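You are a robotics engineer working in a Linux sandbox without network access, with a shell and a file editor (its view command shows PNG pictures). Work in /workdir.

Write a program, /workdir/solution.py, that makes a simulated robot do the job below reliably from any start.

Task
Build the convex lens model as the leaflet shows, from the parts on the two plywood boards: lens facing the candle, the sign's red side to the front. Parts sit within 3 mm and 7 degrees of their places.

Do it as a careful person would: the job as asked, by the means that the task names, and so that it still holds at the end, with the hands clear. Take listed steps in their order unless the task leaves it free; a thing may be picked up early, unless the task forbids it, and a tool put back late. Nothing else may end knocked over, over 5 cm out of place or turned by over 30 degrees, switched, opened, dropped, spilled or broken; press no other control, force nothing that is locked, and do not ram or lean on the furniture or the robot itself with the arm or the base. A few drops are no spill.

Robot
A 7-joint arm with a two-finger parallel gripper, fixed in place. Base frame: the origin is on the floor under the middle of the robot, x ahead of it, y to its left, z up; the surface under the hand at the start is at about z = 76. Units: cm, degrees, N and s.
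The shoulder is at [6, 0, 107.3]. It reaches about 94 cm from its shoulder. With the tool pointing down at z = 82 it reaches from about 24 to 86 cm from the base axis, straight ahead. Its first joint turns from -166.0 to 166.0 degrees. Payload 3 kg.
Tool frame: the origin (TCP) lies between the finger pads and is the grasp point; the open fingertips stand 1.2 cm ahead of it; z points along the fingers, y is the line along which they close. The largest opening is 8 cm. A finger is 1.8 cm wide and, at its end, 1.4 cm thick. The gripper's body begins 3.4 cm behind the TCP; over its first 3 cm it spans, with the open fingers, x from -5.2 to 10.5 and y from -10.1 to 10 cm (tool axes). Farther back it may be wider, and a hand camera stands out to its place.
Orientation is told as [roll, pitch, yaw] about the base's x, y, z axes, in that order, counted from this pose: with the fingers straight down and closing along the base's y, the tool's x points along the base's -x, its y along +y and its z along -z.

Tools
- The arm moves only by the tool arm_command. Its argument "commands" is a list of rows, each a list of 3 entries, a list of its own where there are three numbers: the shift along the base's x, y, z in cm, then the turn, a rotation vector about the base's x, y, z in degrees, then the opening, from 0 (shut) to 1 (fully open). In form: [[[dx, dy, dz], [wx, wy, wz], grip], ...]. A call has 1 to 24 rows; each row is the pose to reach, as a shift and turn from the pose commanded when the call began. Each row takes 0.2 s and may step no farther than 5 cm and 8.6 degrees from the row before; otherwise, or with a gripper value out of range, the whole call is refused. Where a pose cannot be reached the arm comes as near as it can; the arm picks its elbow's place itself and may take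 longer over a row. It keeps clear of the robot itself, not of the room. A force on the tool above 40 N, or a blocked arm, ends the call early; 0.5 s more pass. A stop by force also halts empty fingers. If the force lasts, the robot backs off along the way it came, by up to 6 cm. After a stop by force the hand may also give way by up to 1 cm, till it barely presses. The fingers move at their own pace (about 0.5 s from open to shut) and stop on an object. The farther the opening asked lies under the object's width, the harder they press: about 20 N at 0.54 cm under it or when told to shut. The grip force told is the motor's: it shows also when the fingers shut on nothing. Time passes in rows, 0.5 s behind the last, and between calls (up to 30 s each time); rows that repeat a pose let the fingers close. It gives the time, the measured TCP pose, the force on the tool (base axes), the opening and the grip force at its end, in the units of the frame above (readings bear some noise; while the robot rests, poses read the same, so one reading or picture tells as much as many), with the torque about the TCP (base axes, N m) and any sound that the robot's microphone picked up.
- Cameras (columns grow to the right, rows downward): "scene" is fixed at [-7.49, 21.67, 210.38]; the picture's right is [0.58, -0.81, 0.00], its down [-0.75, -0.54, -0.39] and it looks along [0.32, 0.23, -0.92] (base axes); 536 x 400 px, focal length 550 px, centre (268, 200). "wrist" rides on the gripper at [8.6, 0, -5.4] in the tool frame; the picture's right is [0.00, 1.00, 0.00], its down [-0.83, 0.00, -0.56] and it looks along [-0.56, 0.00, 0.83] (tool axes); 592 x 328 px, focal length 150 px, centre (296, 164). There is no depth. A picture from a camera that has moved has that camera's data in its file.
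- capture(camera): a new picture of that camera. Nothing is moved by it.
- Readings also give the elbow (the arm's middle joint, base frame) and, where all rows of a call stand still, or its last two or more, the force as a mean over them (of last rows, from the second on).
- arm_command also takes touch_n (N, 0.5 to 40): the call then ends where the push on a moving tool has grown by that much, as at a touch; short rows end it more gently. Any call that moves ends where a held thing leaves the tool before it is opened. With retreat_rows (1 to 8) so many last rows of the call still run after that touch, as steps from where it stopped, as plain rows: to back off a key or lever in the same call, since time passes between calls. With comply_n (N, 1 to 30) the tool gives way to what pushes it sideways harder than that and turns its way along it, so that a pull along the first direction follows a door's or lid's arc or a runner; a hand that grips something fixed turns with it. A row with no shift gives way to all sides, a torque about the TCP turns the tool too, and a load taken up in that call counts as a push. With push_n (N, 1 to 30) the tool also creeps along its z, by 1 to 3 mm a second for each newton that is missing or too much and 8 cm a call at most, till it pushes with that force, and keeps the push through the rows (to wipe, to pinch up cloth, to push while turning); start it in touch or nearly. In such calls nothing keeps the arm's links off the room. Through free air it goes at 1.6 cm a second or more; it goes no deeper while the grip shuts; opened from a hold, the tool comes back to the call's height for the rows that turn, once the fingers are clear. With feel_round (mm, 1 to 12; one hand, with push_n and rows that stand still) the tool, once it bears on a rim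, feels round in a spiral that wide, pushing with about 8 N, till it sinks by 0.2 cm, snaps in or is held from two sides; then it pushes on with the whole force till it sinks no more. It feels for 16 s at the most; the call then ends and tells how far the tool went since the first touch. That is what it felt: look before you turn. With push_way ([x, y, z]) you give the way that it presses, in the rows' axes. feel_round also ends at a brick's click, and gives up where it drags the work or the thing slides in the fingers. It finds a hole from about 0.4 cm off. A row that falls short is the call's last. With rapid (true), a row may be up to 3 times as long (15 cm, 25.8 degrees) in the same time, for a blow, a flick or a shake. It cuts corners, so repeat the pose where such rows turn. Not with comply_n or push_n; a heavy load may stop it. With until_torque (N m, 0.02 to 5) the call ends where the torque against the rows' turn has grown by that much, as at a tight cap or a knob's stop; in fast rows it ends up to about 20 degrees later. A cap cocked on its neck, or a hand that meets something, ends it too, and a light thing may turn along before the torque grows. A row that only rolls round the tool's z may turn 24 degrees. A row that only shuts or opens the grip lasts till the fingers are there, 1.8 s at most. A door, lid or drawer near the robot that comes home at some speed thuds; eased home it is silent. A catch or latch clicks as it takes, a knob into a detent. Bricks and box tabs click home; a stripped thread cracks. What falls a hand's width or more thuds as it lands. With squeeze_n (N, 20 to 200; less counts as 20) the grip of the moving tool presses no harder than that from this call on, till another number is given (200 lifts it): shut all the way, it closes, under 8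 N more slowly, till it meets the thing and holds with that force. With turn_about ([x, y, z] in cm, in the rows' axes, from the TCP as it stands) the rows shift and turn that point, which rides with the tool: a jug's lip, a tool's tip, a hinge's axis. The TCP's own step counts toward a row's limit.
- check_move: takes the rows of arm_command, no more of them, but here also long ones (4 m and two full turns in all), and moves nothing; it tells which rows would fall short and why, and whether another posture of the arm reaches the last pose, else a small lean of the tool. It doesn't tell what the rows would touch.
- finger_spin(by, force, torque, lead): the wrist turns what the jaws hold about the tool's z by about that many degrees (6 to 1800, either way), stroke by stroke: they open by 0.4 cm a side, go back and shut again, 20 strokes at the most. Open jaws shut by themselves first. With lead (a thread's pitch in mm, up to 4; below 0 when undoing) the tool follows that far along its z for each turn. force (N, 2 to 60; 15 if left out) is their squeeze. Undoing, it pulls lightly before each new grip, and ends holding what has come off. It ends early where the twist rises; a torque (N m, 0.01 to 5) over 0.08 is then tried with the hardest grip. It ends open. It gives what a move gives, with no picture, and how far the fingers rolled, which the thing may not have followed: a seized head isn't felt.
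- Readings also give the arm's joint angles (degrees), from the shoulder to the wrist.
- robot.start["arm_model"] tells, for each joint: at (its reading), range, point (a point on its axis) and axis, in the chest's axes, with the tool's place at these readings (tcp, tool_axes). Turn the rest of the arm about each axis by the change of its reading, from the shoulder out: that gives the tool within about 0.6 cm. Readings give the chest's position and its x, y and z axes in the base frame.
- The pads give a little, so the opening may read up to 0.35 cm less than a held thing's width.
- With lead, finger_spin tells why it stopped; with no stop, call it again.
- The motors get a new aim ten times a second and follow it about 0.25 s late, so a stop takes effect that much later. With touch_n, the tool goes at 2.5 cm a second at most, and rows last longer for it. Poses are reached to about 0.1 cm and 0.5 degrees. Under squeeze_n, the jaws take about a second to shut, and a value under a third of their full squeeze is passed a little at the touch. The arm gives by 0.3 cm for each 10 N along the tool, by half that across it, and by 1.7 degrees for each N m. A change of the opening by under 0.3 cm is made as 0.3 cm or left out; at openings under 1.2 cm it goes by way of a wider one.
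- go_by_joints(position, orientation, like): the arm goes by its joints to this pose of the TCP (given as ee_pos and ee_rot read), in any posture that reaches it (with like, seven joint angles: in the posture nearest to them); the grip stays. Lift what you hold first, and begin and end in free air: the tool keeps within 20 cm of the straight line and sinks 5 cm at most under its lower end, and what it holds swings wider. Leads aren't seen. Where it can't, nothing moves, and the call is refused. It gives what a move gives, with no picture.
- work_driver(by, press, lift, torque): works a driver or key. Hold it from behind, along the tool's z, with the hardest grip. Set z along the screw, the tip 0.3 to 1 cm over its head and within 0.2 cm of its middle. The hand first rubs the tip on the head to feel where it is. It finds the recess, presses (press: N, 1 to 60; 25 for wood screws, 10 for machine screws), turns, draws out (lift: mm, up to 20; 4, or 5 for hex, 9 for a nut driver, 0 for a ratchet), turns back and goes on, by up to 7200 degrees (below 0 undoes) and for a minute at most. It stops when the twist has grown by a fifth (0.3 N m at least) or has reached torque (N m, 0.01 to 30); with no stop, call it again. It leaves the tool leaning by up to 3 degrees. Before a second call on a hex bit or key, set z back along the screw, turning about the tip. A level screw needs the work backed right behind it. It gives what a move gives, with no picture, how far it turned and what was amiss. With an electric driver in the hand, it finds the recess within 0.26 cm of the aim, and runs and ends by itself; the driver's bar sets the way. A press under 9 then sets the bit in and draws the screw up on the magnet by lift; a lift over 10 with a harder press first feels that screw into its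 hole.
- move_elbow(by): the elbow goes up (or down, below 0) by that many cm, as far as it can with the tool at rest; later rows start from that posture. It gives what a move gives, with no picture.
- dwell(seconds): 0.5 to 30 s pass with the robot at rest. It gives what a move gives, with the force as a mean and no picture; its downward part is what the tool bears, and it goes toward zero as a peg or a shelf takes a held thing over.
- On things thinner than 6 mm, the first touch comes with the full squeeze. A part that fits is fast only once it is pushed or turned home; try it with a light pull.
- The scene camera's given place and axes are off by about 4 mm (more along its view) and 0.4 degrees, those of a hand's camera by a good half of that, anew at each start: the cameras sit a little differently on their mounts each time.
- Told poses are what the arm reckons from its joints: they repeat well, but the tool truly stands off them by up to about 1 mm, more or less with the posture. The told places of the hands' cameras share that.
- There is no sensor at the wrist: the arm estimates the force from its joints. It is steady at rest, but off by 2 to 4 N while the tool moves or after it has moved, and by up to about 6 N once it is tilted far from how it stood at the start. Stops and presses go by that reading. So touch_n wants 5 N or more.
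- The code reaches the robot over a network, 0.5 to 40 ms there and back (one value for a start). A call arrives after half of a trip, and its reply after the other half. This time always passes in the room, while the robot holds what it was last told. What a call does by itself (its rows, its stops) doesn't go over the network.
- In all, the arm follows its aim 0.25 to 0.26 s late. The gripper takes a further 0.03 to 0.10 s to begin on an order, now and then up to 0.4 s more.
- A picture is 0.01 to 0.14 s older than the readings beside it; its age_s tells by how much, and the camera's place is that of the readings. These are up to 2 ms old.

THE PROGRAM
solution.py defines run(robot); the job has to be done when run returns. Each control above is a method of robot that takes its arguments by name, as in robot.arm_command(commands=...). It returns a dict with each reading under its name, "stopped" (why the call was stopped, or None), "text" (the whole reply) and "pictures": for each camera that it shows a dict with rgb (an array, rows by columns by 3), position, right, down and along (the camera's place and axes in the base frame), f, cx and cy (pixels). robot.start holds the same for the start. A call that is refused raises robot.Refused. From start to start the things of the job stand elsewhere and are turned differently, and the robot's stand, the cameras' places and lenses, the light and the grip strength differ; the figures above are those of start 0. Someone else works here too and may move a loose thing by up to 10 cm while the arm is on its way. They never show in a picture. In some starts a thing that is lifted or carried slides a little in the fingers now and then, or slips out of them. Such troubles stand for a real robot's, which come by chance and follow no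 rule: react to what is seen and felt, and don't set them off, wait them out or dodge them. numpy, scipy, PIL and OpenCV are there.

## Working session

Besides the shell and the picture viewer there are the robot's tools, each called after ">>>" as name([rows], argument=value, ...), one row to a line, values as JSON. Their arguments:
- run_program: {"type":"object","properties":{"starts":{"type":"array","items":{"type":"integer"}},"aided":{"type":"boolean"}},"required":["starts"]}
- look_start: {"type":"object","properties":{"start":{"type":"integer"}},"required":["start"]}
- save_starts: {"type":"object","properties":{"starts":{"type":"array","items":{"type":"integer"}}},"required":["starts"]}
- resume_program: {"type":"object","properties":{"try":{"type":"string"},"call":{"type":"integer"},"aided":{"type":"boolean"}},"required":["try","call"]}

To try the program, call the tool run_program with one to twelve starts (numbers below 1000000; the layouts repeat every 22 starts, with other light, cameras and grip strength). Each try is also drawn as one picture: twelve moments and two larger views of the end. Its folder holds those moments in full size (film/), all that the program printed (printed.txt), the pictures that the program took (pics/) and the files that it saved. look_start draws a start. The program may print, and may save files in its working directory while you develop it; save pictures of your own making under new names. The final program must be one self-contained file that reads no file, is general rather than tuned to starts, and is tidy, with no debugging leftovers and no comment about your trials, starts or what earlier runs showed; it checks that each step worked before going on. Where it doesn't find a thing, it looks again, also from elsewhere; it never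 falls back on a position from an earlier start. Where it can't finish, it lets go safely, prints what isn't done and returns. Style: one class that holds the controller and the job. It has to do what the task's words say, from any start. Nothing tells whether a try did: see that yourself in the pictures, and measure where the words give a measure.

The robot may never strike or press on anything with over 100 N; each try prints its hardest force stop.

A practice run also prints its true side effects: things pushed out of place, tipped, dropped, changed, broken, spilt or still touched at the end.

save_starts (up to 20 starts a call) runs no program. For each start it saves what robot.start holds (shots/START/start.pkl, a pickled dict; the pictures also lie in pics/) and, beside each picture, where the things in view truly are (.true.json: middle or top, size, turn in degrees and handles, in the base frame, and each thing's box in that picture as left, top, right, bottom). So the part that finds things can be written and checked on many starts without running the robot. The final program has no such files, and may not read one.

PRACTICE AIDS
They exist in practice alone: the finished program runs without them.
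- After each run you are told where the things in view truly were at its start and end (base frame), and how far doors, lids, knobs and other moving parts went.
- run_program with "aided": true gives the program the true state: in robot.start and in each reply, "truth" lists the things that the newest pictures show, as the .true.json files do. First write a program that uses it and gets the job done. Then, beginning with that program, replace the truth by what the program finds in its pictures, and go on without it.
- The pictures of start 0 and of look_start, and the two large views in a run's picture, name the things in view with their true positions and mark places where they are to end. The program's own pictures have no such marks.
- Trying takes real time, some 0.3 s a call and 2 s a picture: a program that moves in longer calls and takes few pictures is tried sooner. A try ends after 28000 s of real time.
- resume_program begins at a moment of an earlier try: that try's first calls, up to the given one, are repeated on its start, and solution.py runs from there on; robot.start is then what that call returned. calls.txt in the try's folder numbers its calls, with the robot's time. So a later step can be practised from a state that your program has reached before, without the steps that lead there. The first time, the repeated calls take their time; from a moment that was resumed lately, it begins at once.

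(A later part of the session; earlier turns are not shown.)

```bash
cd /workdir && cat src/e_find.py src/f_survey.py
```

```text
    # ------------------------------------------------------------------ finding things in pictures

    def camera(self, view):
        return view.told if view.hand is None else view.told @ self.mount_error

    def sights(self, thing, views):
        """Each view with a map of how far its camera sees, past the hand and all known things but this one."""
        others, pairs = self.obstacles([thing])[1:], []
        if self.held and self.held is not thing:
            others = np.concatenate([others, carry_boxes(self.tool() @ self.in_hand, self.held.shape.boxes)])
        for view in views:
            boxes = others if view.hand is None else np.concatenate([others, view.hand])
            pairs.append((view, depth_map(view, carry_boxes(invert(self.camera(view)), boxes))))
        return pairs

    def score(self, rows, poses, sights, slack):
        """The pictures' evidence for each pose, and the most that they could give."""
        return np.hstack([sum(evidence(view, depth, invert(self.camera(view)) @ poses[first:first + 4000], rows, slack)
                              for view, depth in sights) for first in range(0, max(len(poses), 1), 4000)])

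    def fit(self, rows, pose, sights, play, axes=np.eye(3), reach=.4, calibrate=False):
        """Brings a thing's edges onto those in the pictures. Play: how far it may shift and turn, along these axes."""
        anchor = pose
        axes = np.kron(np.eye(2), axes)
        stiffness = np.zeros((12, 12))
        stiffness[:6, :6] = axes @ np.diag(np.power(play, -2.0)) @ axes.T
        stiffness[6:, 6:] = np.diag(np.power(MOUNT_PLAY if calibrate else np.full(6, 1e-5), -2.0))
        for factor in (1, 1, .6, .35, .2, .1, .05, 0):
            strayed = np.concatenate([pose[:3, 3] - anchor[:3, 3], turn_between(anchor, pose),
                                      self.mount_error[:3, 3], turn_between(np.eye(4), self.mount_error)])
            strayed[6:] *= calibrate
            matrix, vector = stiffness.copy(), -stiffness @ strayed
            for view, depth in sights:
                camera = self.camera(view)
                local = invert(camera) @ pose
                offsets, pulls, weights = edge_errors(view, depth, local, rows, reach * factor)
                twists = pulls[:, 3:] - np.radians(np.cross(local[:3, 3], pulls[:, :3]))
                slopes = np.hstack([pulls[:, :3] @ camera[:3, :3].T, twists @ camera[:3, :3].T, -pulls])
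                matrix += EDGE_TRUST * (slopes.T * weights) @ slopes
                vector += EDGE_TRUST * (slopes.T * weights) @ offsets
            step = np.linalg.solve(matrix, vector)
            pose = frame((turn(step[3:6]) @ pose)[:3, :3], pose[:3, 3] + step[:3])
            if calibrate:
                self.mount_error = self.mount_error @ shift(step[6:9]) @ turn(step[9:])
        return pose

    def floor(self, points):
        """The height of the table, board or base under each point."""
        heights = np.full(points.shape[:-1], self.table)
        for name in SUPPORTS:
            support = self.things[name]
            if support.pose is not None:
                local = (points - support.pose[:3, 3]) @ support.pose[:3, :2]
                heights[(np.abs(local) < support.shape.boxes[0, 3, :2]).all(-1)] = support.pose[2, 3]
        return heights

    def rest(self, thing, poses):
        """The poses, raised or lowered till the thing's lowest part is on what lies under it."""
        corners = carry(poses, thing.shape.corners)
        lowest = corners[..., 2].min(-1)
        low = (corners[..., 2] < lowest[..., None] + .1)[..., None]
        floor = self.floor((corners * low).sum(-2) / low.sum(-2)) if thing.name in PARTS else self.table
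        return shift(0, 0, floor - lowest) @ poses

    def overlap(self, thing, poses):
        """How deep the thing would stand in other things at each pose."""
        return -box_gaps(carry_boxes(poses, thing.shape.boxes[:1]), self.obstacles([thing])[1:], 0.0).min(-1)

    @staticmethod
    def distinct(shape, poses, scores, count, least=.55):
        """Which of the best poses differ from all better ones."""
        order = np.argsort(-scores)[:4000]
        arrows = shape.twins[:, :3, :3] @ (.55, 0, .83)
        axes = poses[order, :3, :3]
        spread = axes @ (arrows.T @ arrows / len(arrows)) @ axes.transpose(0, 2, 1)
        traits = np.hstack([poses[order, :3, 3] / shape.size ** .6, axes @ arrows.mean(0), 2 * spread.reshape(-1, 9)])
        kept = []
        while len(order) and len(kept) < count:
            kept.append(order[0])
            apart = np.linalg.norm(traits - traits[0], axis=1) > least
            order, traits = order[apart], traits[apart]
        return np.array(kept, int)

    def climb(self, thing, rows, poses, leaning, sights, spreads):
        """Lets each pose climb to a better one near it."""
        for spread in spreads:
            steps = spread * self.random.normal(size=(len(poses), 24, 5))
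            steps[:, 0] = 0
            steps[~leaning, :, 2:4] = 0
            axes = turn(steps[..., 2:] * 90 / thing.shape.size)[..., :3, :3] @ poses[:, None, :3, :3]
            tries = self.rest(thing, frame(axes, poses[:, None, :3, 3] + steps[..., :3] * (1, 1, 0)))
            scores = self.score(rows, tries.reshape(-1, 4, 4), sights, spread * .7)[0].reshape(len(poses), -1)
            scores -= 2 * np.maximum(self.overlap(thing, tries) - .3, 0)
            poses = tries[np.arange(len(poses)), scores.argmax(1)]
        return poses, scores.max(1)

    def thinned(self, rows, count):
        """Some of the marks of each kind, standing for them all."""
        kept = []
        for kind in np.unique(rows[:, KIND]):
            alike = self.random.permutation(rows[rows[:, KIND] == kind])
            kept.append(alike[:int(count * SHARE[int(kind)])].copy())
            kept[-1][:, SIZE] *= len(alike) / len(kept[-1])
        return np.vstack(kept)

    def guesses(self, thing, sights, rows, middle, radius, step):
        """The best distinct poses from a grid round a place: flat ones, and ones that lean off an edge."""
        shape = thing.shape
        line = step * np.arange(-(radius // step), radius // step + 1)
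        places = np.array([(x, y, 0) for x in line for y in line if np.hypot(x, y) < radius + step / 2]) + middle
        glass = thing.name == "lens"
        turns = chain(turn(Z, np.arange(0, 360, 15.)), shape.stances[glass:])
        turns = turns[self.distinct(shape, turns, np.zeros(len(turns)), len(turns), .3)]
        groups = [chain(shift(places), turns)]
        around = rims((shape.size / 2, 0))
        downhill = -self.floor(places[:, None] + around) @ around
        edge = np.linalg.norm(downhill, axis=1) > .1
        if thing.name in PARTS and edge.any():
            leans = shift(places[edge])[:, None] @ turn(np.cross(Z, unit(downhill[edge]))[:, None],
                                                        [11, 22] if glass else [11, 22, 45, 68])
            groups.append(chain(leans, turns))
        for i, poses in enumerate(groups):
            poses = self.rest(thing, poses)
            poses = poses[np.argsort(-self.score(self.thinned(rows, 20), poses, sights, .7 * step)[0])[:4000]]
            poses = poses[self.overlap(thing, poses) < step][:2000]
            groups[i] = poses[self.distinct(shape, poses, self.score(rows, poses, sights, .5 * step)[0], 30)]
        return np.concatenate(groups), np.arange(sum(map(len, groups))) >= len(groups[0])

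    def resting_poses(self, thing, sights, middle, radius):
        """The likeliest poses of a thing that rests within a radius of a place, and whether it leans in them."""
        shape, step = thing.shape, .42 * thing.shape.size ** .6
        rows = self.thinned(shape.marks, 70)
        poses, leaning = self.guesses(thing, sights, rows, middle, radius, step)
        if not len(poses):
            return
        poses, scores = self.climb(thing, rows, poses, leaning, sights, step * np.array([.5, .3]))
        more, more_leaning = self.guesses(thing, sights, rows, poses[scores.argmax(), :3, 3], 1.1 * step, step / 2)
        poses, leaning = np.concatenate([poses, more]), np.concatenate([leaning, more_leaning])
        poses, scores = self.climb(thing, rows, poses, leaning, sights, step * np.array([.35, .25, .15, .1]))
        for group in (np.flatnonzero(~leaning), np.flatnonzero(leaning)):
            for i in group[self.distinct(shape, poses[group], scores[group], 5)]:
                pose = self.fit(shape.marks, poses[i], sights, LEANING_PLAY if leaning[i] else RESTING_PLAY)
                if not leaning[i] or self.lean(shape, pose) > 7:
                    yield pose, leaning[i]

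    def holders(self, thing, seat):
        return [self.things[name] for name in HOLDERS.get(thing.name, ()) if seat is TARGETS[thing.name]]

    def goal(self, thing, seat):
        """A part's pose in a seat, given how the parts that hold it there have come to stand."""
        support, offsets = self.things[seat.support], []
        for holder in self.holders(thing, seat):
            top = (0, 0, holder.shape.corners[:, 2].max(), 1)
            offsets.append((holder.pose - support.pose @ TARGETS[holder.name].place) @ top)
        return shift(np.mean(offsets or [np.zeros(4)], 0)[:3] * (1, 1, 0)) @ support.pose @ seat.place

    def parting(self, thing, seat):
        """The pose in which a part is let go in a seat."""
        return shift(0, 0, seat.fall) @ self.goal(thing, seat)

    @staticmethod
    def foot(thing, pose):
        corners = carry(pose, thing.shape.corners)
        return corners[corners[:, 2] < corners[:, 2].min() + 1].mean(0)

    def leanings(self, thing, pose, most):
        """The pose of a tall part in its slot or hole, then others in which it leans by up to so many degrees."""
        foot = self.foot(thing, pose) + .5 * Z
        ways = GRIPS[thing.kind].closings @ pose[:3, :3].T
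        axes = unit(np.cross(Z, ways[np.abs(ways[:, 2]) < .5]))
        poses = chain(shift(foot), turn(axes[:, None], np.arange(1., 12)), shift(-foot), pose)
        return np.concatenate([pose[None], poses[self.lean(thing.shape, poses) < most]])

    def seated_pose(self, thing, seat, pose, sights):
        """The best pose near this one for a part in a seat: at the bottom or stuck part way, and perhaps leaning."""
        def likeliest(poses, slack):
            got, most = self.score(thing.shape.marks, poses, sights, slack)
            return poses[(got - most * (.7 + .3 * np.abs(poses[:, 2, 3] - bottom))).argmax()]

        if thing.name in STORED:
            poses, play = self.leanings(thing, pose, 7.5), SLOT_PLAY
        else:
            poses, play = chain(shift(pose[:3, 3]) @ turn(Z, heading(pose))), POCKET_PLAY
        bottom = self.goal(thing, seat)[2, 3]
        levels = shift(0, 0, bottom - pose[2, 3] + seat.depth * np.array([0, .5, 1]))
        if thing.name in PLATES:
            one_end_up = pose @ shift([0, 0, .6, -.6], 0, 0) @ turn(Y, [-7, 7, -7, 7]) @ invert(pose)
            levels = np.concatenate([levels, levels[1] @ one_end_up])
        return likeliest(np.array([self.fit(thing.shape.marks, likeliest(level @ poses, .1), sights, play, reach=.45)
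                                   for level in levels]), .05)

    def open_seats(self, thing):
        """The seats that a part could stand in now."""
        seats = [table[thing.name] for table in (TARGETS, STORED) if thing.name in table]
        seats += SPARE_SEATS["sign"] if thing.name == "sign" else []
        return [seat for seat in seats if all(h.seat is TARGETS[h.name] for h in self.holders(thing, seat))]

    def search(self, thing, sights, middle, radius):
        """The likeliest poses of a thing near a place, best first, with their evidence."""
        found = [SimpleNamespace(pose=pose, seat=None, doubt=.05 * leaning)
                 for pose, leaning in self.resting_poses(thing, sights, middle, radius)]
        for seat in self.open_seats(thing):
            goal = self.goal(thing, seat)
            if np.linalg.norm((goal[:3, 3] - middle)[:2]) < radius:
                found.append(SimpleNamespace(pose=self.seated_pose(thing, seat, goal, sights), seat=seat, doubt=-.05))
        for f in found:
            got, f.most = self.score(thing.shape.marks, f.pose[None], sights, .03)[:, 0]
            f.got = got - f.doubt * f.most
        poses = np.reshape([f.pose for f in found], (-1, 4, 4))
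        return [found[i] for i in self.distinct(thing.shape, poses, np.array([f.got for f in found]), 6)]

    @staticmethod
    def lean(shape, poses):
        """By how many degrees each pose is off the nearest way in which the thing can rest on the level."""
        return angle_between(chain(shape.stances, shape.twins)[:, 2, :3], poses[..., None, 2, :3]).min(-1)

    # ------------------------------------------------------------------ learning where everything is

    def agreement(self, thing, pose, sights):
        """From about -1 to 1: how well the pictures bear out a pose. Too little in view counts as no evidence."""
        got, most = self.score(thing.shape.marks, pose[None], sights, .05)[:, 0]
        return got / max(most, .25)

    def refuted(self, thing, view):
        """Whether a picture shows enough of a thing's noted place to tell that it isn't there."""
        got, most = self.score(thing.shape.marks, thing.pose[None], self.sights(thing, [view]), .15)[:, 0]
        return most > .35 and got < .1 * most

    def move(self, thing, pose):
        """Notes a new pose of a thing, and so of the parts that stand in it."""
        for part in self.things.values():
            if part.seat and part.seat.support == thing.name:
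                part.pose = pose @ invert(thing.pose) @ part.pose
        thing.pose = pose

    def locate(self, thing, views, middle, radius, least=SURE):
        """Searches pictures for a thing and notes its pose, if it is there. Gives the likeliest poses."""
        found = self.search(thing, self.sights(thing, views), middle, radius)
        if not found or found[0].got < least * max(found[0].most, .5 * len(views)):
            return []
        self.move(thing, found[0].pose)
        thing.seat = found[0].seat
        return found

    def measure(self, thing, views, play=None, reach=.35):
        """Corrects the pose of a thing that is about where it is noted: within a play, or in its seat. Tells if it is."""
        sights = self.sights(thing, views)
        if play is None:
            pose, least = self.seated_pose(thing, thing.seat, thing.pose, sights), LEAST_SEEN_SEATED
        else:
            pose, least = self.fit(thing.shape.marks, thing.pose, sights, play, reach=reach), LEAST_SEEN
        if self.agreement(thing, pose, sights) < least.get(thing.kind, SURE):
            return False
        self.move(thing, pose)
        return True

    def find_base(self):
        here = self.tool()[:3, 3]
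        pictures = self.robot.start["pictures"]
        for view in (self.view(pictures["wrist"]), make_view(pictures["scene"])):
            if self.locate(self.base, [view], here, 50, .45):
                return
        bearing = np.degrees(np.arctan2(here[1], here[0]))
        for aside in bearing + np.array([0, -40, 40, -80, 80]):
            place = turn(Z, aside)[:3, 0] * 55
            if self.locate(self.base, [self.look_down(place, aside)], place, 45, .45):
                return
        raise RuntimeError("the base wasn't found")

    def facing(self):
        """The base's pose, turned about if need be so that its y points away from the robot."""
        away = self.base.pose[:3, 1] @ (self.base.pose[:3, 3] - self.shoulder) > 0
        return self.base.pose @ turn(Z, 0 if away else 180)

    def overview(self, x, y=-8):
        """A picture from high above a place near the base."""
        return self.look_down(carry(self.facing(), [(x, y, 0)])[0], heading(self.facing()) + 90)

    def survey(self):
        """Finds the base, the boards and the leaflet from above, checks the hand camera, and finds the parts."""
        self.find_base()
        middle = self.base.pose[:3, 3]
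        above = [self.overview(-18), self.overview(18)]
        if not self.locate(self.base, above, middle, 12):
            raise RuntimeError("the base wasn't found again")
        for name in FIXTURES[1:]:
            views = list(above)
            for place in ((0, 0), (-38, -5), (38, -5), None):
                if self.locate(self.things[name], views[-2:], middle, 52, LEAST_SEEN.get(name, SURE)) or place is None:
                    break
                views.append(self.overview(*place))
        for name, seat in STORED.items():
            if self.things[seat.support].pose is None:
                raise RuntimeError(f"the {seat.support} wasn't found")
            part = self.things[name]
            part.seat, part.pose = seat, self.goal(part, seat)
        self.calibrate(above)
        for name, parts in (("lens board", ["cup", "cap"]), ("screen board", ["first block", "second block"])):
            self.survey_board(self.things[name], [self.things[part] for part in parts])
        self.headroom = 0.0

    def feel_base(self):
        """The height of the base's top, from a light touch with the fingertips."""
        self.opening = 1.5
        tool = shift(carry(self.facing(), [(-8, 0, FINGERTIP)])[0]) @ turn(Z, heading(self.facing()) + 90) @ DOWN
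        self.travel(shift(0, 0, HEADROOM) @ tool)
        above = self.aim
        self.follow(self.line(above, shift(0, 0, 1.5) @ tool))
        met = self.creep(shift(0, 0, -1.5) @ tool, .1, PRESS)
        height = self.tool()[2, 3] - FINGERTIP
        self.follow(self.line(self.aim, above))
        if not met:
            raise RuntimeError("the base wasn't felt")
        return height

    def calibrate(self, above):
        """Learns how the hand camera truly sits on its mount, from a touch and views of the base from all sides."""
        views, facing = list(above), self.facing()
        for x, side in ((-5, (0, .6, 1)), (0, (-.7, 0, 1)), (5, (0, -.6, 1)), (0, (.7, 0, 1))):
            views.append(self.look_at(carry(facing, [(x, 0, 0)])[0], 19, facing[:3, :3] @ side))
        for reach, felt in ((.8, False), (.4, False), (.6, True), (.3, True)):
            if felt and reach > .5:
                self.base.pose[2, 3] = self.feel_base()
            self.base.pose = self.fit(self.base.shape.marks, self.base.pose, self.sights(self.base, views),
                                      (2, 2, .002 if felt else 1, .05, .05, 5), reach=reach, calibrate=True)
        if self.agreement(self.base, self.base.pose, self.sights(self.base, views)) < SURE:
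            raise RuntimeError("the views of the base don't agree")
        self.table = self.base.pose[2, 3] - 2 * self.base.shape.boxes[0, 3, 2]

    def survey_board(self, board, loose):
        middle = board.pose[:3, 3]
        views = [self.look_at(middle, 25, Z)]
        views.append(self.look_at(middle, 24, earlier=views))
        self.move(board, self.rest(board, board.pose))
        if not self.measure(board, views, RESTING_PLAY, .8):
            self.scout(board, middle)
        for name, seat in STORED.items():
            if seat.support == board.name:
                self.measure(self.things[name], views)
        for thing in loose:
            if not self.locate(thing, views, middle, 21, FAINT):
                self.scout(thing, middle)

    def scout(self, thing, place):
        """Looks for a thing from high up: round a place, then over the boards and the base."""
        headroom, self.headroom, seen = self.headroom, HEADROOM, []
        try:
            for place in [place] * 2 + [self.things[name].pose[:3, 3] for name in SUPPORTS]:
                place = np.append(place[:2], self.table + 2)
                seen.append(self.look_at(place, 25, None if seen else Z, seen))
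                seen.append(self.look_at(place, 22, earlier=seen))
                if self.locate(thing, seen[-2:], place, 28, FAINT):
                    return
            raise RuntimeError(f"the {thing.name} wasn't found")
        finally:
            self.headroom = headroom

    def keep_track(self, view, but=None):
        """Finds anew what a picture doesn't show where it was. Tells whether anything has moved."""
        moved = False
        for thing in (self.things[name] for name in SUPPORTS + LOOSE):
            if thing is not but and thing is not self.held and thing.seat is None and self.refuted(thing, view):
                noted = thing.pose[:3, 3]
                if self.locate(thing, [view], noted, 12, .45):
                    moved |= np.linalg.norm(thing.pose[:3, 3] - noted) > .7
        return moved

    def look_closely(self, thing, earlier):
        middle = carry(thing.pose, thing.shape.corners).mean(0)
        return self.look_at(middle, 9 + .6 * thing.shape.size, earlier=earlier, subject=thing)

    def find_seated(self, thing):
        """Looks from several sides at a part that should stand in its seat. Tells whether it does."""
        views, support = [], self.things[thing.seat.support]
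        for _ in range(4):
            views.append(self.look_closely(thing, views))
            self.keep_track(views[-1])
            if not self.measure(support, views, SUPPORT_PLAY):
                self.scout(support, support.pose[:3, 3])
                views = []
            elif len(views) > 1 and self.measure(thing, views):
                for holder in self.holders(thing, thing.seat):
                    self.measure(holder, views, HOLDER_PLAY)
                return True
        thing.seat, thing.done = None, False
        return False

    def find(self, thing):
        """Looks at a part from near by, until views from different sides leave no doubt about how it stands."""
        views, screen = [], self.things["screen"]
        for _ in range(8):
            if thing.seat and self.find_seated(thing):
                return
            views.append(self.look_closely(thing, views))
            self.keep_track(views[-1], thing)
            middle = thing.pose[:3, 3]
            if len(views) > 1 and screen.seat and np.linalg.norm(screen.pose[:3, 3] - middle) < 20:
                self.measure(screen, views)
            found = self.locate(thing, views, middle, 2.5) if len(views) > 1 else []
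            if not found or self.agreement(thing, thing.pose, self.sights(thing, views[-1:])) < FAINT:
                views = views[-1:]
                if not self.locate(thing, views, middle, 12):
                    self.scout(thing, middle)
                    views = []
            elif len(found) == 1 or len(views) > 3 or found[0].got - found[1].got > .25 * found[0].got ** .5:
                if thing.seat is None:
                    return
        raise RuntimeError(f"the {thing.name} wasn't made out")
```

```bash
cd /workdir && cat src/g_plan.py src/h_handle.py; cat dev.py; cat wrapper.py; cat verdict.py; cat brief.sh seg.sh
```

```text
    # ------------------------------------------------------------------ choosing grips

    @staticmethod
    def width(thing, grips):
        """How wide a part is between the pads."""
        if thing.kind == "cup":
            return np.full(grips.shape[:-2], CUP_WIDTH)
        return 2 * np.abs(carry(invert(grips), thing.shape.corners)[..., 1]).max(-1)

    def effort(self, thing, poses, grips):
        """What it costs to take or leave a part at these poses by these grips: infinite where there is no room."""
        size = (poses @ grips).shape[:-2]
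        tools = (poses @ grips).reshape(-1, 4, 4)
        openings = np.broadcast_to(self.width(thing, grips) + SPARE_OPENING, size).ravel()
        slant = angle_between(tools[:, :3, 2], -Z)
        low_camera = np.maximum(LEAST_CAMERA_HEIGHT - tools[:, 2, :3] @ self.mount[:3, 3], 0)
        costs = np.where((slant < 62) & (np.abs(tools[:, 2, 1]) < .45), slant / 90 + .7 * low_camera, np.inf)
        obstacles = self.obstacles([thing])
        for lift, back in ((0, 0), (HOVER, 0), (0, STANDOFF / 2), (0, STANDOFF)):
            left = np.flatnonzero(np.isfinite(costs))
            for some in np.array_split(left, len(left) // 5000 + 1):
                at = shift(0, 0, lift) @ tools[some] @ shift(0, 0, -back)
                gaps = self.clearance(at, openings[some], obstacles, .5)
                costs[some] += self.posture(at).strain / 4 + np.where(gaps > 0, .5 - gaps, np.inf)
        return costs.reshape(size)

    def efforts(self, thing, poses):
        """For each pose of a part and each of its grips: the least effort, and which twin of the pose gives it."""
        costs = self.effort(thing, (poses[:, None] @ thing.shape.twins)[:, :, None], GRIPS[thing.kind].poses)
        return costs.min(1) + GRIPS[thing.kind].costs, costs.argmin(1)

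    def rough_grip(self, thing):
        """A grip that isn't square to the part, for getting it out of a tight place; None if there is none."""
        tools = chain(shift(thing.pose[:3, 3]), turn(Z, np.arange(0, 360, 6.)), turn(Y, np.arange(-45, 46, 5.)),
                      turn(X, np.arange(-15, 16, 5.)), DOWN, shift([-.5, 0, .5], 0, [[-.7], [-1.2]]))
        grips = invert(thing.pose) @ tools
        askew = angle_between(grips[:, None, :3, 1], GRIPS[thing.kind].closings).min(1)
        grips, askew = grips[askew < 40], askew[askew < 40]
        costs = self.effort(thing, thing.pose, grips) + askew / 15
        return grips[costs.argmin()] if np.isfinite(costs.min()) else None

    def waystations(self, thing):
        """Poses in which a part can be set down clear of all else: upright, or lying as it does now."""
        places = np.concatenate([carry(self.things[name].pose, [(x, y, 0) for x, y in spots]) for name, spots in SPOTS.items()])
        stances = thing.shape.stances
        likeness = chain(stances, thing.shape.twins)[:, 2, :3] @ thing.pose[2, :3]
        turns = chain(turn(Z, np.arange(0, 360, 30.)), stances[sorted({0, 1, likeness.argmax() // len(thing.shape.twins)})])
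        turns = turns[self.distinct(thing.shape, turns, np.zeros(len(turns)), len(turns), .2)]
        poses = self.rest(thing, chain(shift(places), turns))
        others = self.obstacles([thing] + [self.things[name] for name in SUPPORTS])[1:]
        return poses[box_gaps(carry_boxes(poses, thing.shape.boxes), others, 2).min(-1) > 1.5]

    def plan(self, thing, seat, shunned=None):
        """The next grip on a part, and where that takes it: to the seat, else to a place for gripping it anew.

        With places to shun, the part is set down far from them in any case. Gives None if there is no way.
        """
        grips, goal = GRIPS[thing.kind], self.goal(thing, seat)
        if len(thing.shape.twins) > 4:
            up = thing.pose[2, :3]
            thing.pose = thing.pose @ turn(Z, np.degrees(np.arctan2(up[1], up[0])))
        # The closing fingers can tip a plate to any lean that its slot allows.
        starts = self.leanings(thing, thing.pose, 4.5) if thing.name in PLATES and thing.seat else thing.pose[None]
        costs, twins = self.efforts(thing, np.concatenate([starts, goal[None]]))
        takes, leave = costs[:-1] + angle_between(starts[:, None, :3, 2], thing.pose[:3, 2]) / 8, costs[-1]
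        take = takes.min(0) + .3 * thing.failures * self.random.random(len(leave))

        def grip(index):
            start = takes[:, index].argmin()
            return invert(thing.pose) @ starts[start] @ thing.shape.twins[twins[start, index]] @ grips.poses[index]

        direct = take + leave if shunned is None else np.full(1, np.inf)
        if direct.min() < 4:
            return SimpleNamespace(grip=grip(direct.argmin()), seat=seat, pose=goal)

        seats = SPARE_SEATS.get(thing.name)
        stations = np.array([self.parting(thing, spare) for spare in seats]) if seats else self.waystations(thing)
        there, station_twins = self.efforts(thing, stations)
        # A squat part may be set down a little askew, and tips onto its face as the fingers open.
        skews = np.arange(-TIPPING.get(thing.kind, 0), TIPPING.get(thing.kind, 0) + 1)
        beside = np.clip(np.arange(len(take))[:, None] + skews, 0, len(take) - 1)
        alike = grips.rows[beside] == grips.rows[:, None]
        arrivals = there[:, beside] + np.where(alike, np.abs(skews) / (1 + skews.max()), np.inf)
        arrive = arrivals.min(-1)
        onward = (there + leave).min(1)
        onward = np.minimum(onward, REGRIP + (there + (arrive + onward[:, None]).min(0)).min(1))
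        if shunned is not None:
            near = np.linalg.norm(stations[:, None, :2, 3] - shunned[:, :2], axis=-1).min(1) < ELBOW_ROOM
            onward = np.where(near, np.inf, np.minimum(onward, 10 + there.min(1)))
        total = take + arrive + onward[:, None] + REGRIP
        if direct.min() < total.min():
            return SimpleNamespace(grip=grip(direct.argmin()), seat=seat, pose=goal)
        if np.isinf(total.min()):
            rough = self.rough_grip(thing) if np.isfinite(onward.min()) and thing.kind in TIPPING else None
            station = None if rough is None else self.parking(thing, rough, stations, onward)
            return None if station is None else SimpleNamespace(grip=rough, seat=None, pose=station)
        station, first = np.unravel_index(total.argmin(), total.shape)
        level = beside[first, arrivals[station, first].argmin()]
        tool = stations[station] @ thing.shape.twins[station_twins[station, level]] @ grips.poses[level]
        return SimpleNamespace(grip=grip(first), seat=seats and seats[station],
                               pose=self.rest(thing, tool @ invert(grip(first))))

    def parking(self, thing, grip, stations, costs=0):
        """The best pose among these stations in which to leave a part that is held by this grip; None if none does."""
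        poses = stations[:, None] @ thing.shape.twins
        costs = (self.effort(thing, poses, grip) + np.reshape(costs, (-1, 1))
                 + angle_between(poses[..., 2, :3], thing.pose[2, :3]) / 10)
        return poses.reshape(-1, 4, 4)[costs.argmin()] if np.isfinite(costs.min()) else None

    def hindrance(self, thing, seat):
        """The loose part that keeps the hand from this part or from its seat."""
        others = [self.things[name] for name in LOOSE if name != thing.name and self.things[name].seat is None]
        for other in sorted(others, key=lambda t: np.linalg.norm(t.pose[:3, 3] - thing.pose[:3, 3])):
            noted, other.pose = other.pose, None
            way = self.plan(thing, seat)
            other.pose = noted
            if way:
                return other
        raise RuntimeError(f"no grip takes the {thing.name} to its place")

    # ------------------------------------------------------------------ handling parts

    def squared(self, thing, in_hand, pivot):
        """A part's pose in the hand, turned about a point till the part lies flat against the pads."""
        ways = GRIPS[thing.kind].closings @ in_hand[:3, :3].T
        way = ways[ways[:, 1].argmax()]
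        return shift(pivot) @ turn(unit(np.cross(way, Y)), angle_between(way, Y)) @ shift(-pivot) @ in_hand

    def pick(self, thing, grip):
        """Takes a part by a grip and lifts it clear."""
        self.opening = self.width(thing, grip) + SPARE_OPENING
        self.travel(thing.pose @ grip @ shift(0, 0, -STANDOFF))
        views = [self.look()]
        if self.keep_track(views[0]):
            raise RuntimeError(f"things have moved round the {thing.name}")
        level = (thing.name in LOOSE or thing.seat is None) and self.lean(thing.shape, thing.pose) < 7
        noted, play = thing.pose, LEVEL_PLAY if level else PROPPED_PLAY
        self.measure(thing, views, play)
        tool = thing.pose @ grip
        self.follow(self.line(self.aim, tool @ shift(0, 0, -STANDOFF)))
        if self.creep(tool):
            self.draw_back()
            raise RuntimeError(f"the fingers didn't get round the {thing.name}")
        thing.pose = noted
        self.measure(thing, views + [self.look()], play)
        self.held, in_hand = thing, invert(self.tool()) @ thing.pose
        self.gripped = self.squared(thing, in_hand, in_hand[:3, 3] * Y)
        self.gripped[1, 3] = 0
        self.in_hand = self.gripped
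        self.command(self.aim[None], hold=4, squeeze_n=SQUEEZE)
        self.command(self.aim[None], hold=2)
        width = self.width(thing, invert(self.in_hand))
        if not self.holding() or not .85 * width - .1 < self.reading["width"] < width + .25:
            self.release()
            raise RuntimeError(f"the fingers didn't close on the {thing.name} as they should")
        self.opening, thing.seat, thing.done = self.reading["width"], None, False
        self.lift(thing)
        self.measure_held(self.look())

    def holding(self):
        return self.reading["width"] > .1 and self.reading["grasp_force"] > 1

    def release(self):
        """Opens a little and draws the fingers back."""
        thing, self.held = self.held, None
        thing.pose = self.tool() @ self.in_hand
        self.opening = max(self.reading["width"], self.width(thing, invert(self.in_hand))) + SPARE_OPENING
        self.command(self.aim[None], hold=5)
        self.draw_back()

    def measure_held(self, view):
        """Corrects the pose of the held part in the hand."""
        thing, tool = self.held, self.tool()
        if not self.holding():
            raise RuntimeError(f"the {thing.name} slipped out")
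        pose = self.fit(thing.shape.marks, tool @ self.gripped, self.sights(thing, [view]), HELD_PLAY, tool[:3, :3], .3)
        self.in_hand = self.squared(thing, invert(tool) @ pose, carry(invert(tool), [self.foot(thing, pose)])[0])

    def come_down(self, tool):
        """Brings the held part, ever more slowly, to a little above a pose. Tells whether it met something."""
        return self.creep(shift(0, 0, SAG + .4) @ tool) or self.creep(shift(0, 0, .5) @ tool, .2, PRESS)

    def lower(self, tool):
        """Lowers the held part till it bears. Gives how far above the aimed-at pose it stays."""
        way = tool[2, 3] - self.tool()[2, 3] - OVERSHOOT
        self.creep(shift(0, 0, way) @ self.aim, .1, PRESS)
        return self.tool()[2, 3] - tool[2, 3]

    def ease(self):
        """Takes the arm's push off a part that bears on something."""
        self.command((shift(0, 0, max(self.tool()[2, 3] - self.aim[2, 3], 0)) @ self.aim)[None], hold=1)

    def wedge(self):
        """Turns the held screen a little, till it bears on opposite walls of its two slots and so can't lean."""
        seated, middle = self.aim, (self.aim @ self.in_hand)[:3, 3]
        turned = shift(middle) @ turn(Z, self.random.choice((-WEDGING, WEDGING))) @ shift(-middle) @ seated
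        self.creep(shift(0, 0, .2) @ seated, .1)
        self.command(self.line(self.aim, shift(0, 0, .2) @ turned, 1, .5), hold=2)
        self.creep(turned, .1)

    def touch_down(self, thing, pose):
        """Lowers the held part onto a flat spot. Gives by how much it hangs lower in the hand than noted."""
        self.travel(shift(0, 0, HOVER) @ pose @ invert(self.in_hand))
        self.measure_held(self.look())
        tool = self.rest(thing, self.tool() @ self.in_hand) @ invert(self.in_hand)
        self.come_down(tool)
        sag = self.lower(tool)
        self.ease()
        self.gripped = self.in_hand = shift(-sag * self.tool()[2, :3]) @ self.in_hand
        return sag

    def set_down(self, thing, pose):
        self.touch_down(thing, pose)
        self.release()

    def lift(self, thing):
        if self.creep(shift(0, 0, HOVER) @ self.aim, .3, 15):
            raise RuntimeError(f"the {thing.name} didn't come up")

    def insert(self, thing, seat):
        """Sets the held part into a seat. Where it bears on the rim, it is tried again a little aside."""
        def tool(height):
            return shift(0, 0, height) @ self.parting(thing, seat) @ twin @ invert(self.in_hand)

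        def sight():
            view = self.look()
            self.measure_held(view)
            if not self.measure(support, [view], SUPPORT_PLAY) and self.keep_track(view):
                raise RuntimeError(f"things have moved round the {support.name}")
            for holder in self.holders(thing, seat):
                self.measure(holder, [view], HOLDER_PLAY)

        support, twins = self.things[seat.support], thing.shape.twins
        tools = self.parting(thing, seat) @ twins @ invert(self.in_hand)
        costs = self.effort(thing, self.parting(thing, seat) @ twins, invert(self.in_hand))
        twin = twins[(np.minimum(costs, 50) + np.minimum(self.posture(tools).strain, 50)
                      + angle_between(tools[:, :3, 2], -Z) / 1000).argmin()]
        self.travel(tool(HOVER))
        sight()
        if self.come_down(tool(seat.depth)):
            raise RuntimeError(f"the {thing.name} has slid in the fingers")
        across = unit(self.aim[:3, 1] * (1, 1, 0))
        for nudge in NUDGES:
            sight()
            self.settle(shift(nudge @ np.array([np.cross(across, Z), across])) @ tool(seat.depth + .2))
            left = self.lower(tool(0))
            if left < seat.depth - .25:
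                self.ease()
                if seat is TARGETS["screen"]:
                    self.wedge()
                self.release()
                thing.seat = seat
                return
            if left > seat.depth + .2:
                break
            self.creep(shift(0, 0, .5) @ self.tool())
        raise RuntimeError(f"the {thing.name} doesn't go into its place")

    def recover(self, thing):
        """After a mishap: finds a part that slipped out, or feels how one hangs that is still held and puts it down."""
        self.command(self.aim[None], hold=3)
        if not self.holding():
            self.held, self.opening, thing.pose = None, 2.0, self.rest(thing, self.tool() @ self.in_hand)
            self.scout(thing, thing.pose[:3, 3])
            return
        self.lift(thing)
        thing.pose = self.tool() @ self.in_hand
        station = self.parking(thing, invert(self.in_hand), self.waystations(thing))
        if station is None:
            raise RuntimeError(f"there is no room to put the {thing.name} down")
        if thing.name in LOOSE:
            self.set_down(thing, station)
            return
        slid = self.touch_down(thing, station) > .2
        self.lift(thing)
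        if not slid:
            seats = SPARE_SEATS[thing.name]
            poses = np.array([self.parting(thing, seat) for seat in seats])[:, None] @ thing.shape.twins
            self.destination = seats[self.effort(thing, poses, invert(self.in_hand)).min(1).argmin()]
        self.insert(thing, self.destination)

import sys,pickle,time,traceback; sys.path.insert(0,'/workdir')
from main import *
np.set_printoptions(precision=2,suppress=True,linewidth=200)
def pv(p): return f"{p[:3,3].round(2)} h{heading(p):.1f} t{angle_between(p[:3,2],Z):.1f}"
def dv(a,b,axes=None):
    A=np.eye(3) if axes is None else axes[:3,:3]
    return f"d{((b[:3,3]-a[:3,3])@A*10).round(1)}mm r{(turn_between(a,b)@A).round(1)}"
TRUE={'block':'slotted block','screen':'white screen board','sign':'red title sign','cup':'slit paper cup','lens':'round glass lens','cap':'green bottle cap','candle':'yellow candle'}
ALL=[None]+list(TARGETS.values())+list(STORED.values())+SPARE_SEATS['sign']+SPARE_SEATS['lens']
ALL=[x if x is None else x for x in ALL]
def sid(seat): return next(i for i,x in enumerate(ALL) if x is seat)
class Dev(LensModelBuilder):
    def __init__(s,robot):
        s.lines=[];s.shots=[];s.ags=[];s.cpu=time.process_time();super().__init__(robot)
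        import os,json,re
        m=re.search(r'start(\d+)',os.getcwd()); s.hook=json.load(open('/workdir/hooks.json')).get(m.group(1),{}) if m else {}
    def follow(s,path):
        d=s.hook.get('drop',{})
        if s.held and s.held.name in d:
            f=d.pop(s.held.name); super().follow(path[:max(int(f*len(path)),1)])
            r=s.robot.arm_command(commands=[[[0,0,0],[0,0,0],min(1,(s.reading['width']+1.5)/8)]]*5)
            s.say('DROPPED',s.held.name,pv(s.tool()@s.in_hand)); raise RuntimeError('emulated drop')
        return super().follow(path)
    def lift(s,t):
        super().lift(t); d=s.hook.get('slide',{})
        if t.name in d: s.gripped=s.in_hand=shift(d.pop(t.name)*s.tool()[2,:3])@s.in_hand; s.say('SLIDE',t.name)
    def scout(s,t,p):
        try: return super().scout(t,p)
        finally:
            tr=[x for sh in s.shots[-2:] for x in sh.get('truth') or [] if x['name']==TRUE.get(t.kind)]
            s.say('SCOUT',t.name,pv(t.pose),'true',[(x['centre'],x['yaw'],x['tilt']) for x in tr[:1]])
    def say(s,*a): s.lines.append(f"{s.reading['clock']:.0f} "+' '.join(map(str,a)))
    def view(s,shot):
        v=super().view(shot); v.id=len(s.shots)
        s.shots.append(dict(shot=shot,reading={k:x for k,x in s.reading.items() if k not in('pictures','truth')},poses={n:t.pose for n,t in s.things.items()},seats={n:sid(t.seat) for n,t in s.things.items()},held=s.held and s.held.name,in_hand=s.in_hand,gripped=s.gripped,mount=s.mount_error,table=s.table))
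        return v
    def command(s,path,hold=0,**o):
        r=super().command(path,hold,**o)
        if r or 'sound' in s.reading['text']: s.say('   STOP',(r or '').replace('the force on the tool changed by as much as was asked; the commanded pose now lies on the row','touch;')[:45],s.reading['force'],s.reading.get('sound'),'w',s.reading['width'])
        return r
    def locate(s,t,views,m,r,*a):
        f=super().locate(t,views,m,r,*a); s.say(' locate',t.name,[getattr(v,'id',-1) for v in views],r,pv(f[0].pose)+f' seat{sid(f[0].seat)}' if f else None,[f"{x.got:.2f}/{x.most:.2f}" for x in f[:2]]); return f
    def agreement(s,*a):
        s.ag=super().agreement(*a); s.ags=s.ags[-1:]+[round(s.ag,2)]; return s.ag
    def measure(s,t,views,*a,**k):
        p=t.pose;r=super().measure(t,views,*a,**k); s.say(' measure',t.name,[v.id for v in views],r,f"{s.ag:.2f}",dv(p,t.pose,s.base.pose)); return r
    def measure_held(s,v):
        p=s.gripped
        try: return super().measure_held(v)
        finally: s.say(' held',s.held.kind,[v.id],dv(p,s.in_hand),'w',s.reading['width'])
    def touch_down(s,*a):
        r=super().touch_down(*a); s.say(' sag',round(r,2)); return r
    def plan(s,t,*a):
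        way=super().plan(t,*a)
        if not way: s.say('PLAN',t.name,'none'); return way
        g,st=way.grip,(None if way.seat is a[0] else way.pose); s.say('PLAN',t.name,pv(t.pose),'tool tilt',angle_between((t.pose@g)[:3,2],-Z).round(),'grip',g[:3,3].round(1),'station',None if st is None else pv(st)); return way
    def pick(s,t,g):
        g=invert(t.pose)@shift(0,0,s.hook.get('slide',{}).get(t.name,0))@t.pose@g
        try: return super().pick(t,g)
        finally: s.say(' picked w',s.reading['width'],s.reading['grasp_force'])
    def lower(s,tool,*a):
        e=dv(tool,s.tool(),s.base.pose);f0=s.reading['force'];r=super().lower(tool,*a); s.say(' LOWER',s.held.kind,'from',e,'->',dv(tool,s.tool(),s.base.pose),f"left {r:.2f}",'F',np.subtract(s.reading['force'],f0).round(1)); return r
    def sits_well(s,t,*a):
        r=super().sits_well(t,*a)
        if t.seat is TARGETS[t.name]: s.say('INSPECT',t.name,r,np.round(s.misplacement(t),2),((invert(s.base.pose)@t.pose)[:3,3]-TARGETS[t.name].place[:3,3]).round(2))
        return r
    def check_model(s):
        s.say('CHECK'); return super().check_model()
    def report(s,t): s.say('TROUBLE',t)
    def look(s):
        r=s.robot.capture(camera="wrist"); v=s.view(r["pictures"]["wrist"]); s.shots[-1]['truth']=tr=r.get('truth')
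        if tr and s.held:
            c=[t for t in tr if t['name']==TRUE[s.held.kind]]
            if c:
                c=min(c,key=lambda t:np.linalg.norm(np.subtract(t['centre'],s.tool()[:3,3])))
                s.say('   true in hand',carry(invert(s.tool()),[c['centre']])[0],'noted',carry(s.in_hand,[{'cup':(0,0,3.8),'candle':(0,0,0)}.get(s.held.kind,(0,0,0))])[0])
        return v
    def feel_base(s):
        z=s.base.pose[2,3]; h=super().feel_base(); s.say('felt',round(h,2),'seen',round(z,2)); return h
    def calibrate(s,*a):
        super().calibrate(*a); s.say('calib',dv(np.eye(4),s.mount_error),pv(s.base.pose),f"{s.ag:.2f}")
    def finish(b):
        for n in PARTS:
            if not b.things[n].done: b.say('NOT DONE',n)
        b.say('END cpu',round(time.process_time()-b.cpu),'shots',len(b.shots))
        pickle.dump([(x['reading']['clock'],x.get('truth')) for x in b.shots],open('truths.pkl','wb'))
        open('log.txt','w').write('\n'.join(b.lines)+'\n'); pickle.dump(b.shots,open('shots.pkl','wb'))
def run(robot):
    b=Dev(robot)
    try: b.build()
    except Exception: b.lines.append(traceback.format_exc()[-900:]); print(b.lines[-1][-100:])
    b.finish()
import sys; sys.path.insert(0,'/workdir')
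from dev import run
import pickle,glob,re,sys,numpy as np
from dev import *
for d in sorted(sum([glob.glob(f'runs/{r}_*') for r in sys.argv[1:]],[]),key=lambda d:(d[:8],int(d.split('start')[1]))):
    T=pickle.load(open(d+'/truths.pkl','rb')); S=pickle.load(open(d+'/shots.pkl','rb')); L=open(d+'/log.txt').read()
    P=S[-1]['poses']; B=P['base']; tr=[x for c,t in T[-5:] for x in t or []]
    tb=[x for x in tr if x['name']=='lens model base']
    if not tb: print(d,'no truth'); continue
    o=np.array(tb[-1]['centre'])+(0,0,.6); out=[]
    for n in PARTS:
        k='block' if 'block' in n else n; g=TARGETS[n].place[:3,3]+(0,0,3.8*(n=='cup'))
        c=[((np.array(x['centre'])-o)@B[:3,:3]-g,x) for x in tr if x['name']==TRUE[k]]
        if not c: out.append(n[:3]+'?'); continue
        e,x=min(c[::-1],key=lambda a:round(np.linalg.norm(a[0]),0)); t=x['tilt']%90; t=min(t,90-t)
        y=(x['yaw']-heading(B)+45)%90-45 if k in('block','screen','sign','cup') else 0
        if np.linalg.norm(e)>.195 or t>3 or abs(y)>3: out.append(f"{n[:3]} {np.linalg.norm(e)*10:.1f}mm t{t} y{y:.0f}")
    ins=''.join(w[0]+w[1]+' ' for w in re.findall(r'INSPECT (\w+).*? False',L))
    print(d[5:],re.search(r'(\d+) END cpu (\d+)',L).groups(),'L',L.count('LOWER'),'|',', '.join(out),'| redo',ins,'|',[t[:34] for t in re.findall(r'TROUBLE (.*)',L)][:4],'NOT DONE'*('NOT DONE' in L),'ERROR'*('Traceback' in L))
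#!/bin/bash
for d in $(ls -d runs/$1_* | sort -V); do echo "== $d $(grep -E 'felt' $d/log.txt | cut -d' ' -f2-) lowers $(grep -c LOWER $d/log.txt) stations $(grep -c 'station \[' $d/log.txt) $(grep END $d/log.txt)"; grep -E "TROUBLE|INSPECT .* False|NOT DONE|Error|PLAN.*none|SLID" $d/log.txt | cut -c1-120 | head -${2:-10}; python3 - $d <<'P'
import sys,re
import numpy as np
last=None
for l in open(sys.argv[1]+'/log.txt'):
    if 'PLAN' in l: last=None; name=l.split()[2]
    m=re.search(r'true in hand \[(.*?)\] noted \[(.*?)\]',l)
    if m:
        t,n=(np.array(g.split(),float) for g in m.groups())
        if last is None: last=n
        if np.linalg.norm(t-last)>.33: print('   in-hand change',l.split()[0],name,(t-last).round(2)); last=t
P
done
#!/bin/bash
# seg.sh RUN t0 t1
awk -v a=$2 -v b=$3 '$1+0>=a && $1+0<=b' runs/$1/log.txt | grep -vE "^[0-9]+  (held|measure (base|[a-z]+ board))|STOP.*touch" | grep -vE "${4:-XXXX}" | sed -E 's/mm r\[[^]]*\]//g; s/ +/ /g; s/true in hand/T/' | cut -c1-130
```

```bash
cd /workdir && grep -n "screen" runs/031_start119/log.txt | grep -E "PLAN|LOWER|INSPECT|TROUBLE" | cut -c1-220 | head -50; python3 verdict.py 031 029
```

```text
75:286 PLAN screen [23.96 82.21 82.17] h-53.5 t2.0 tool tilt 11.0 grip [ 4.5 -0.3  3. ] station None
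91:322  LOWER screen from d[ 0.1  0.4 18.6]mm r[-0.1  0.  -0. ] -> d[-0.2  0.6  0.7]mm r[ 0.1  0.1 -0. ] left 0.07 F [ 0.7 -0.6  5.1]
97:340 INSPECT screen False [0.28 1.9 ] [-0.27  0.08 -0.  ]
100:340 PLAN screen [31.69 64.42 84.74] h-137.7 t0.5 tool tilt 1.0 grip [-0. -0.  3.] station None
116:377  LOWER screen from d[ 0.   0.3 18.1]mm r[ 0.2  0.1 -0.2] -> d[-0.5  0.3  0.9]mm r[-0.   0.1 -0.2] left 0.09 F [-0.2 -0.9  4.7]
122:393 INSPECT screen False [0.26 4.31] [ 0.23  0.13 -0.01]
125:393 PLAN screen [32.14 64.09 84.73] h45.9 t3.8 tool tilt 4.0 grip [-0. -0.  3.] station None
142:421  LOWER screen from d[-0.3  0.5 18.3]mm r[ 0.1 -0.2  0.2] -> d[-0.4  0.8 15.8]mm r[ 0.  -0.2  0.2] left 1.58 F [ 0.5 -0.3  1.4]
149:427  LOWER screen from d[ 0.2 -0.1 17.7]mm r[ 0.  -0.  -0.4] -> d[-0.2  0.9 15.4]mm r[-0.1  0.1 -0.3] left 1.54 F [0.7 1.  0.7]
156:435  LOWER screen from d[-0.   1.1 17.7]mm r[-0.   0.1  0.2] -> d[-0.2  1.3 15.6]mm r[-0.   0.1  0.2] left 1.56 F [-0.3 -0.1  1.6]
163:442  LOWER screen from d[ 0.4 -0.8 18.3]mm r[-0.   0.1 -0.3] -> d[-0.4 -0.2 15.5]mm r[-0.   0.1 -0.2] left 1.55 F [0.1 0.5 1.1]
170:450  LOWER screen from d[-0.5  0.3 18.3]mm r[ 0.  -0.2  0.2] -> d[-1.   0.  15.6]mm r[ 0.  -0.2  0.2] left 1.56 F [-0.5  0.2  0.3]
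177:457  LOWER screen from d[ 0.  -0.  17.9]mm r[ 0.  -0.1  0.2] -> d[-0.3  0.2 15.6]mm r[ 0.1 -0.1  0.2] left 1.56 F [-0.9 -0.3  0.5]
184:464  LOWER screen from d[ 0.4  1.7 18. ]mm r[ 0.1  0.  -0.3] -> d[-0.8  1.3 15.5]mm r[ 0.2 -0.1 -0.3] left 1.55 F [-0.5 -0.3  1.2]
191:469  LOWER screen from d[ 0.4 -1.5 17.8]mm r[-0.4  0.   0.1] -> d[ 0.2 -1.7 15.6]mm r[-0.1  0.3  0.1] left 1.56 F [-0.2 -0.1  1.2]
198:474  LOWER screen from d[-0.9  0.1 18.3]mm r[-0.2 -0.2  0.1] -> d[-1.3  0.2 15.5]mm r[-0.1 -0.2  0.1] left 1.55 F [-0.4  0.2  1.5]
205:479  LOWER screen from d[ 1.1 -0.4 18. ]mm r[-0.1  0.1 -0.3] -> d[ 1.6 -0.5 15.4]mm r[ 0.   0.6 -0.2] left 1.54 F [0.5 0.2 1.3]
206:481 TROUBLE the screen doesn't go into its place
211:495  LOWER screen from d[ 0.6  0.8 14.3]mm r[-0.4 -0.4  0. ] -> d[ 0.1  1.  14.2]mm r[-0.4 -0.4  0. ] left 1.42 F [-0.2  0.5 -0.4]
224:519  LOWER screen from d[ 0.8 -0.3 17.9]mm r[-0.  -0.   0.1] -> d[ 0.3  0.2 17.1]mm r[-0.  -0.   0.1] left 1.71 F [-0.2 -0.2  0.9]
231:525  LOWER screen from d[ 0.1 -0.3 18. ]mm r[-0.1 -0.   0.1] -> d[ 0.1 -0.4 13.2]mm r[ 0.2 -0.2 -0.1] left 1.32 F [-1.4  0.1  1.1]
254:608 TROUBLE the screen wasn't made out
270:661 TROUBLE the screen wasn't made out
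286:722 TROUBLE the screen wasn't made out
303:784 TROUBLE the screen wasn't made out
319:845 TROUBLE the screen wasn't made out
336:905 TROUBLE the screen wasn't made out
339:915 PLAN screen [42.   41.91 83.72] h134.0 t19.9 tool tilt 22.0 grip [-0.  -0.   3.8] station None
343:934 TROUBLE the fingers didn't close on the screen as they should
359:982 TROUBLE the screen wasn't made out
380:1048 TROUBLE the screen wasn't made out
396:1104 TROUBLE the screen wasn't made out
397:1104 TROUBLE the screen couldn't be set in its place
029_start2 ('874', '208') L 6 | scr 2.3mm t0 y0, len 339.3mm t4 y0, cap 208.5mm t0 y0, can 238.4mm t0 y0, sig 366.2mm t0 y-3 | redo  | ['emulated drop', "the lens wasn't made out", "the fingers didn't close on the le", "the fingers didn't close on the le"] NOT DONE 
029_start5 ('675', '252') L 3 | scr 2.0mm t1 y-1, cup 313.9mm t7 y8, len 354.3mm t0 y0, cap 198.9mm t0 y0, can 298.0mm t0 y0, sig 375.9mm t0 y8 | redo  | ['emulated drop', 'no grip takes the cup to its place', 'no grip takes the cup to its place', 'no grip takes the cup to its place'] NOT DONE 
029_start6 ('711', '137') L 9 |  | redo sc sc  | []  
029_start12 ('776', '160') L 10 |  | redo  | ['the arm stopped on its way: stoppe']  
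029_start15 ('796', '136') L 16 | sig 1.3mm t4 y0 | redo si  | ["the screen doesn't go into its pla"]  
029_start17 ('732', '148') L 9 |  | redo  | ["the first block didn't come up"]  
029_start18 ('803', '138') L 11 |  | redo sc le  | []  
031_start110 ('775', '164') L 10 |  | redo  | ['the arm stopped on its way: stoppe']  
031_start111 ('588', '371') L 0 | fir 117.0mm t0 y-10, sec 155.8mm t0 y-10, scr 174.2mm t2 y-18, cup 431.4mm t22 y-25, len 290.0mm t0 y0, cap 181.4mm t0 y0, can 225.4mm t0 y0, sig 402.9mm t0 y-18 | redo  | ['things have moved round the first ', 'no grip takes the first block to i', 'no grip takes the first block to i', 'no grip takes the first block to i'] NOT DONE 
031_start112 ('782', '148') L 11 |  | redo sc  | ['no grip takes the lens to its plac']  
031_start113 ('778', '152') L 11 |  | redo  | ['the arm stopped on its way: stoppe']  
031_start114 ('749', '125') L 12 | scr 2.4mm t0 y1 | redo sc sc  | ["the screen doesn't go into its pla"]  
031_start115 ('746', '131') L 10 |  | redo sc sc  | []  
031_start116 ('644', '130') L 8 |  | redo  | []  
031_start117 ('818', '186') L 11 |  | redo  | []  
031_start118 ('872', '180') L 20 |  | redo  | ["the first block doesn't go into it", 'the arm stopped on its way: stoppe', "the cup didn't come up"]  
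031_start119 ('1113', '381') L 18 | fir 5.2mm t34 y-0, sec 9.4mm t3 y-0, scr 87.0mm t2 y-6, cup 420.8mm t0 y-34, len 312.2mm t0 y0, cap 130.8mm t0 y0, can 249.2mm t0 y0, sig 411.6mm t0 y-7 | redo sc sc  | ["the screen doesn't go into its pla", "the screen wasn't made out", "the screen wasn't made out", "the screen wasn't made out"] NOT DONE 
031_start120 ('790', '146') L 11 | scr 2.0mm t2 y1 | redo le  | []  
031_start121 ('610', '122') L 8 |  | redo  | []  
```

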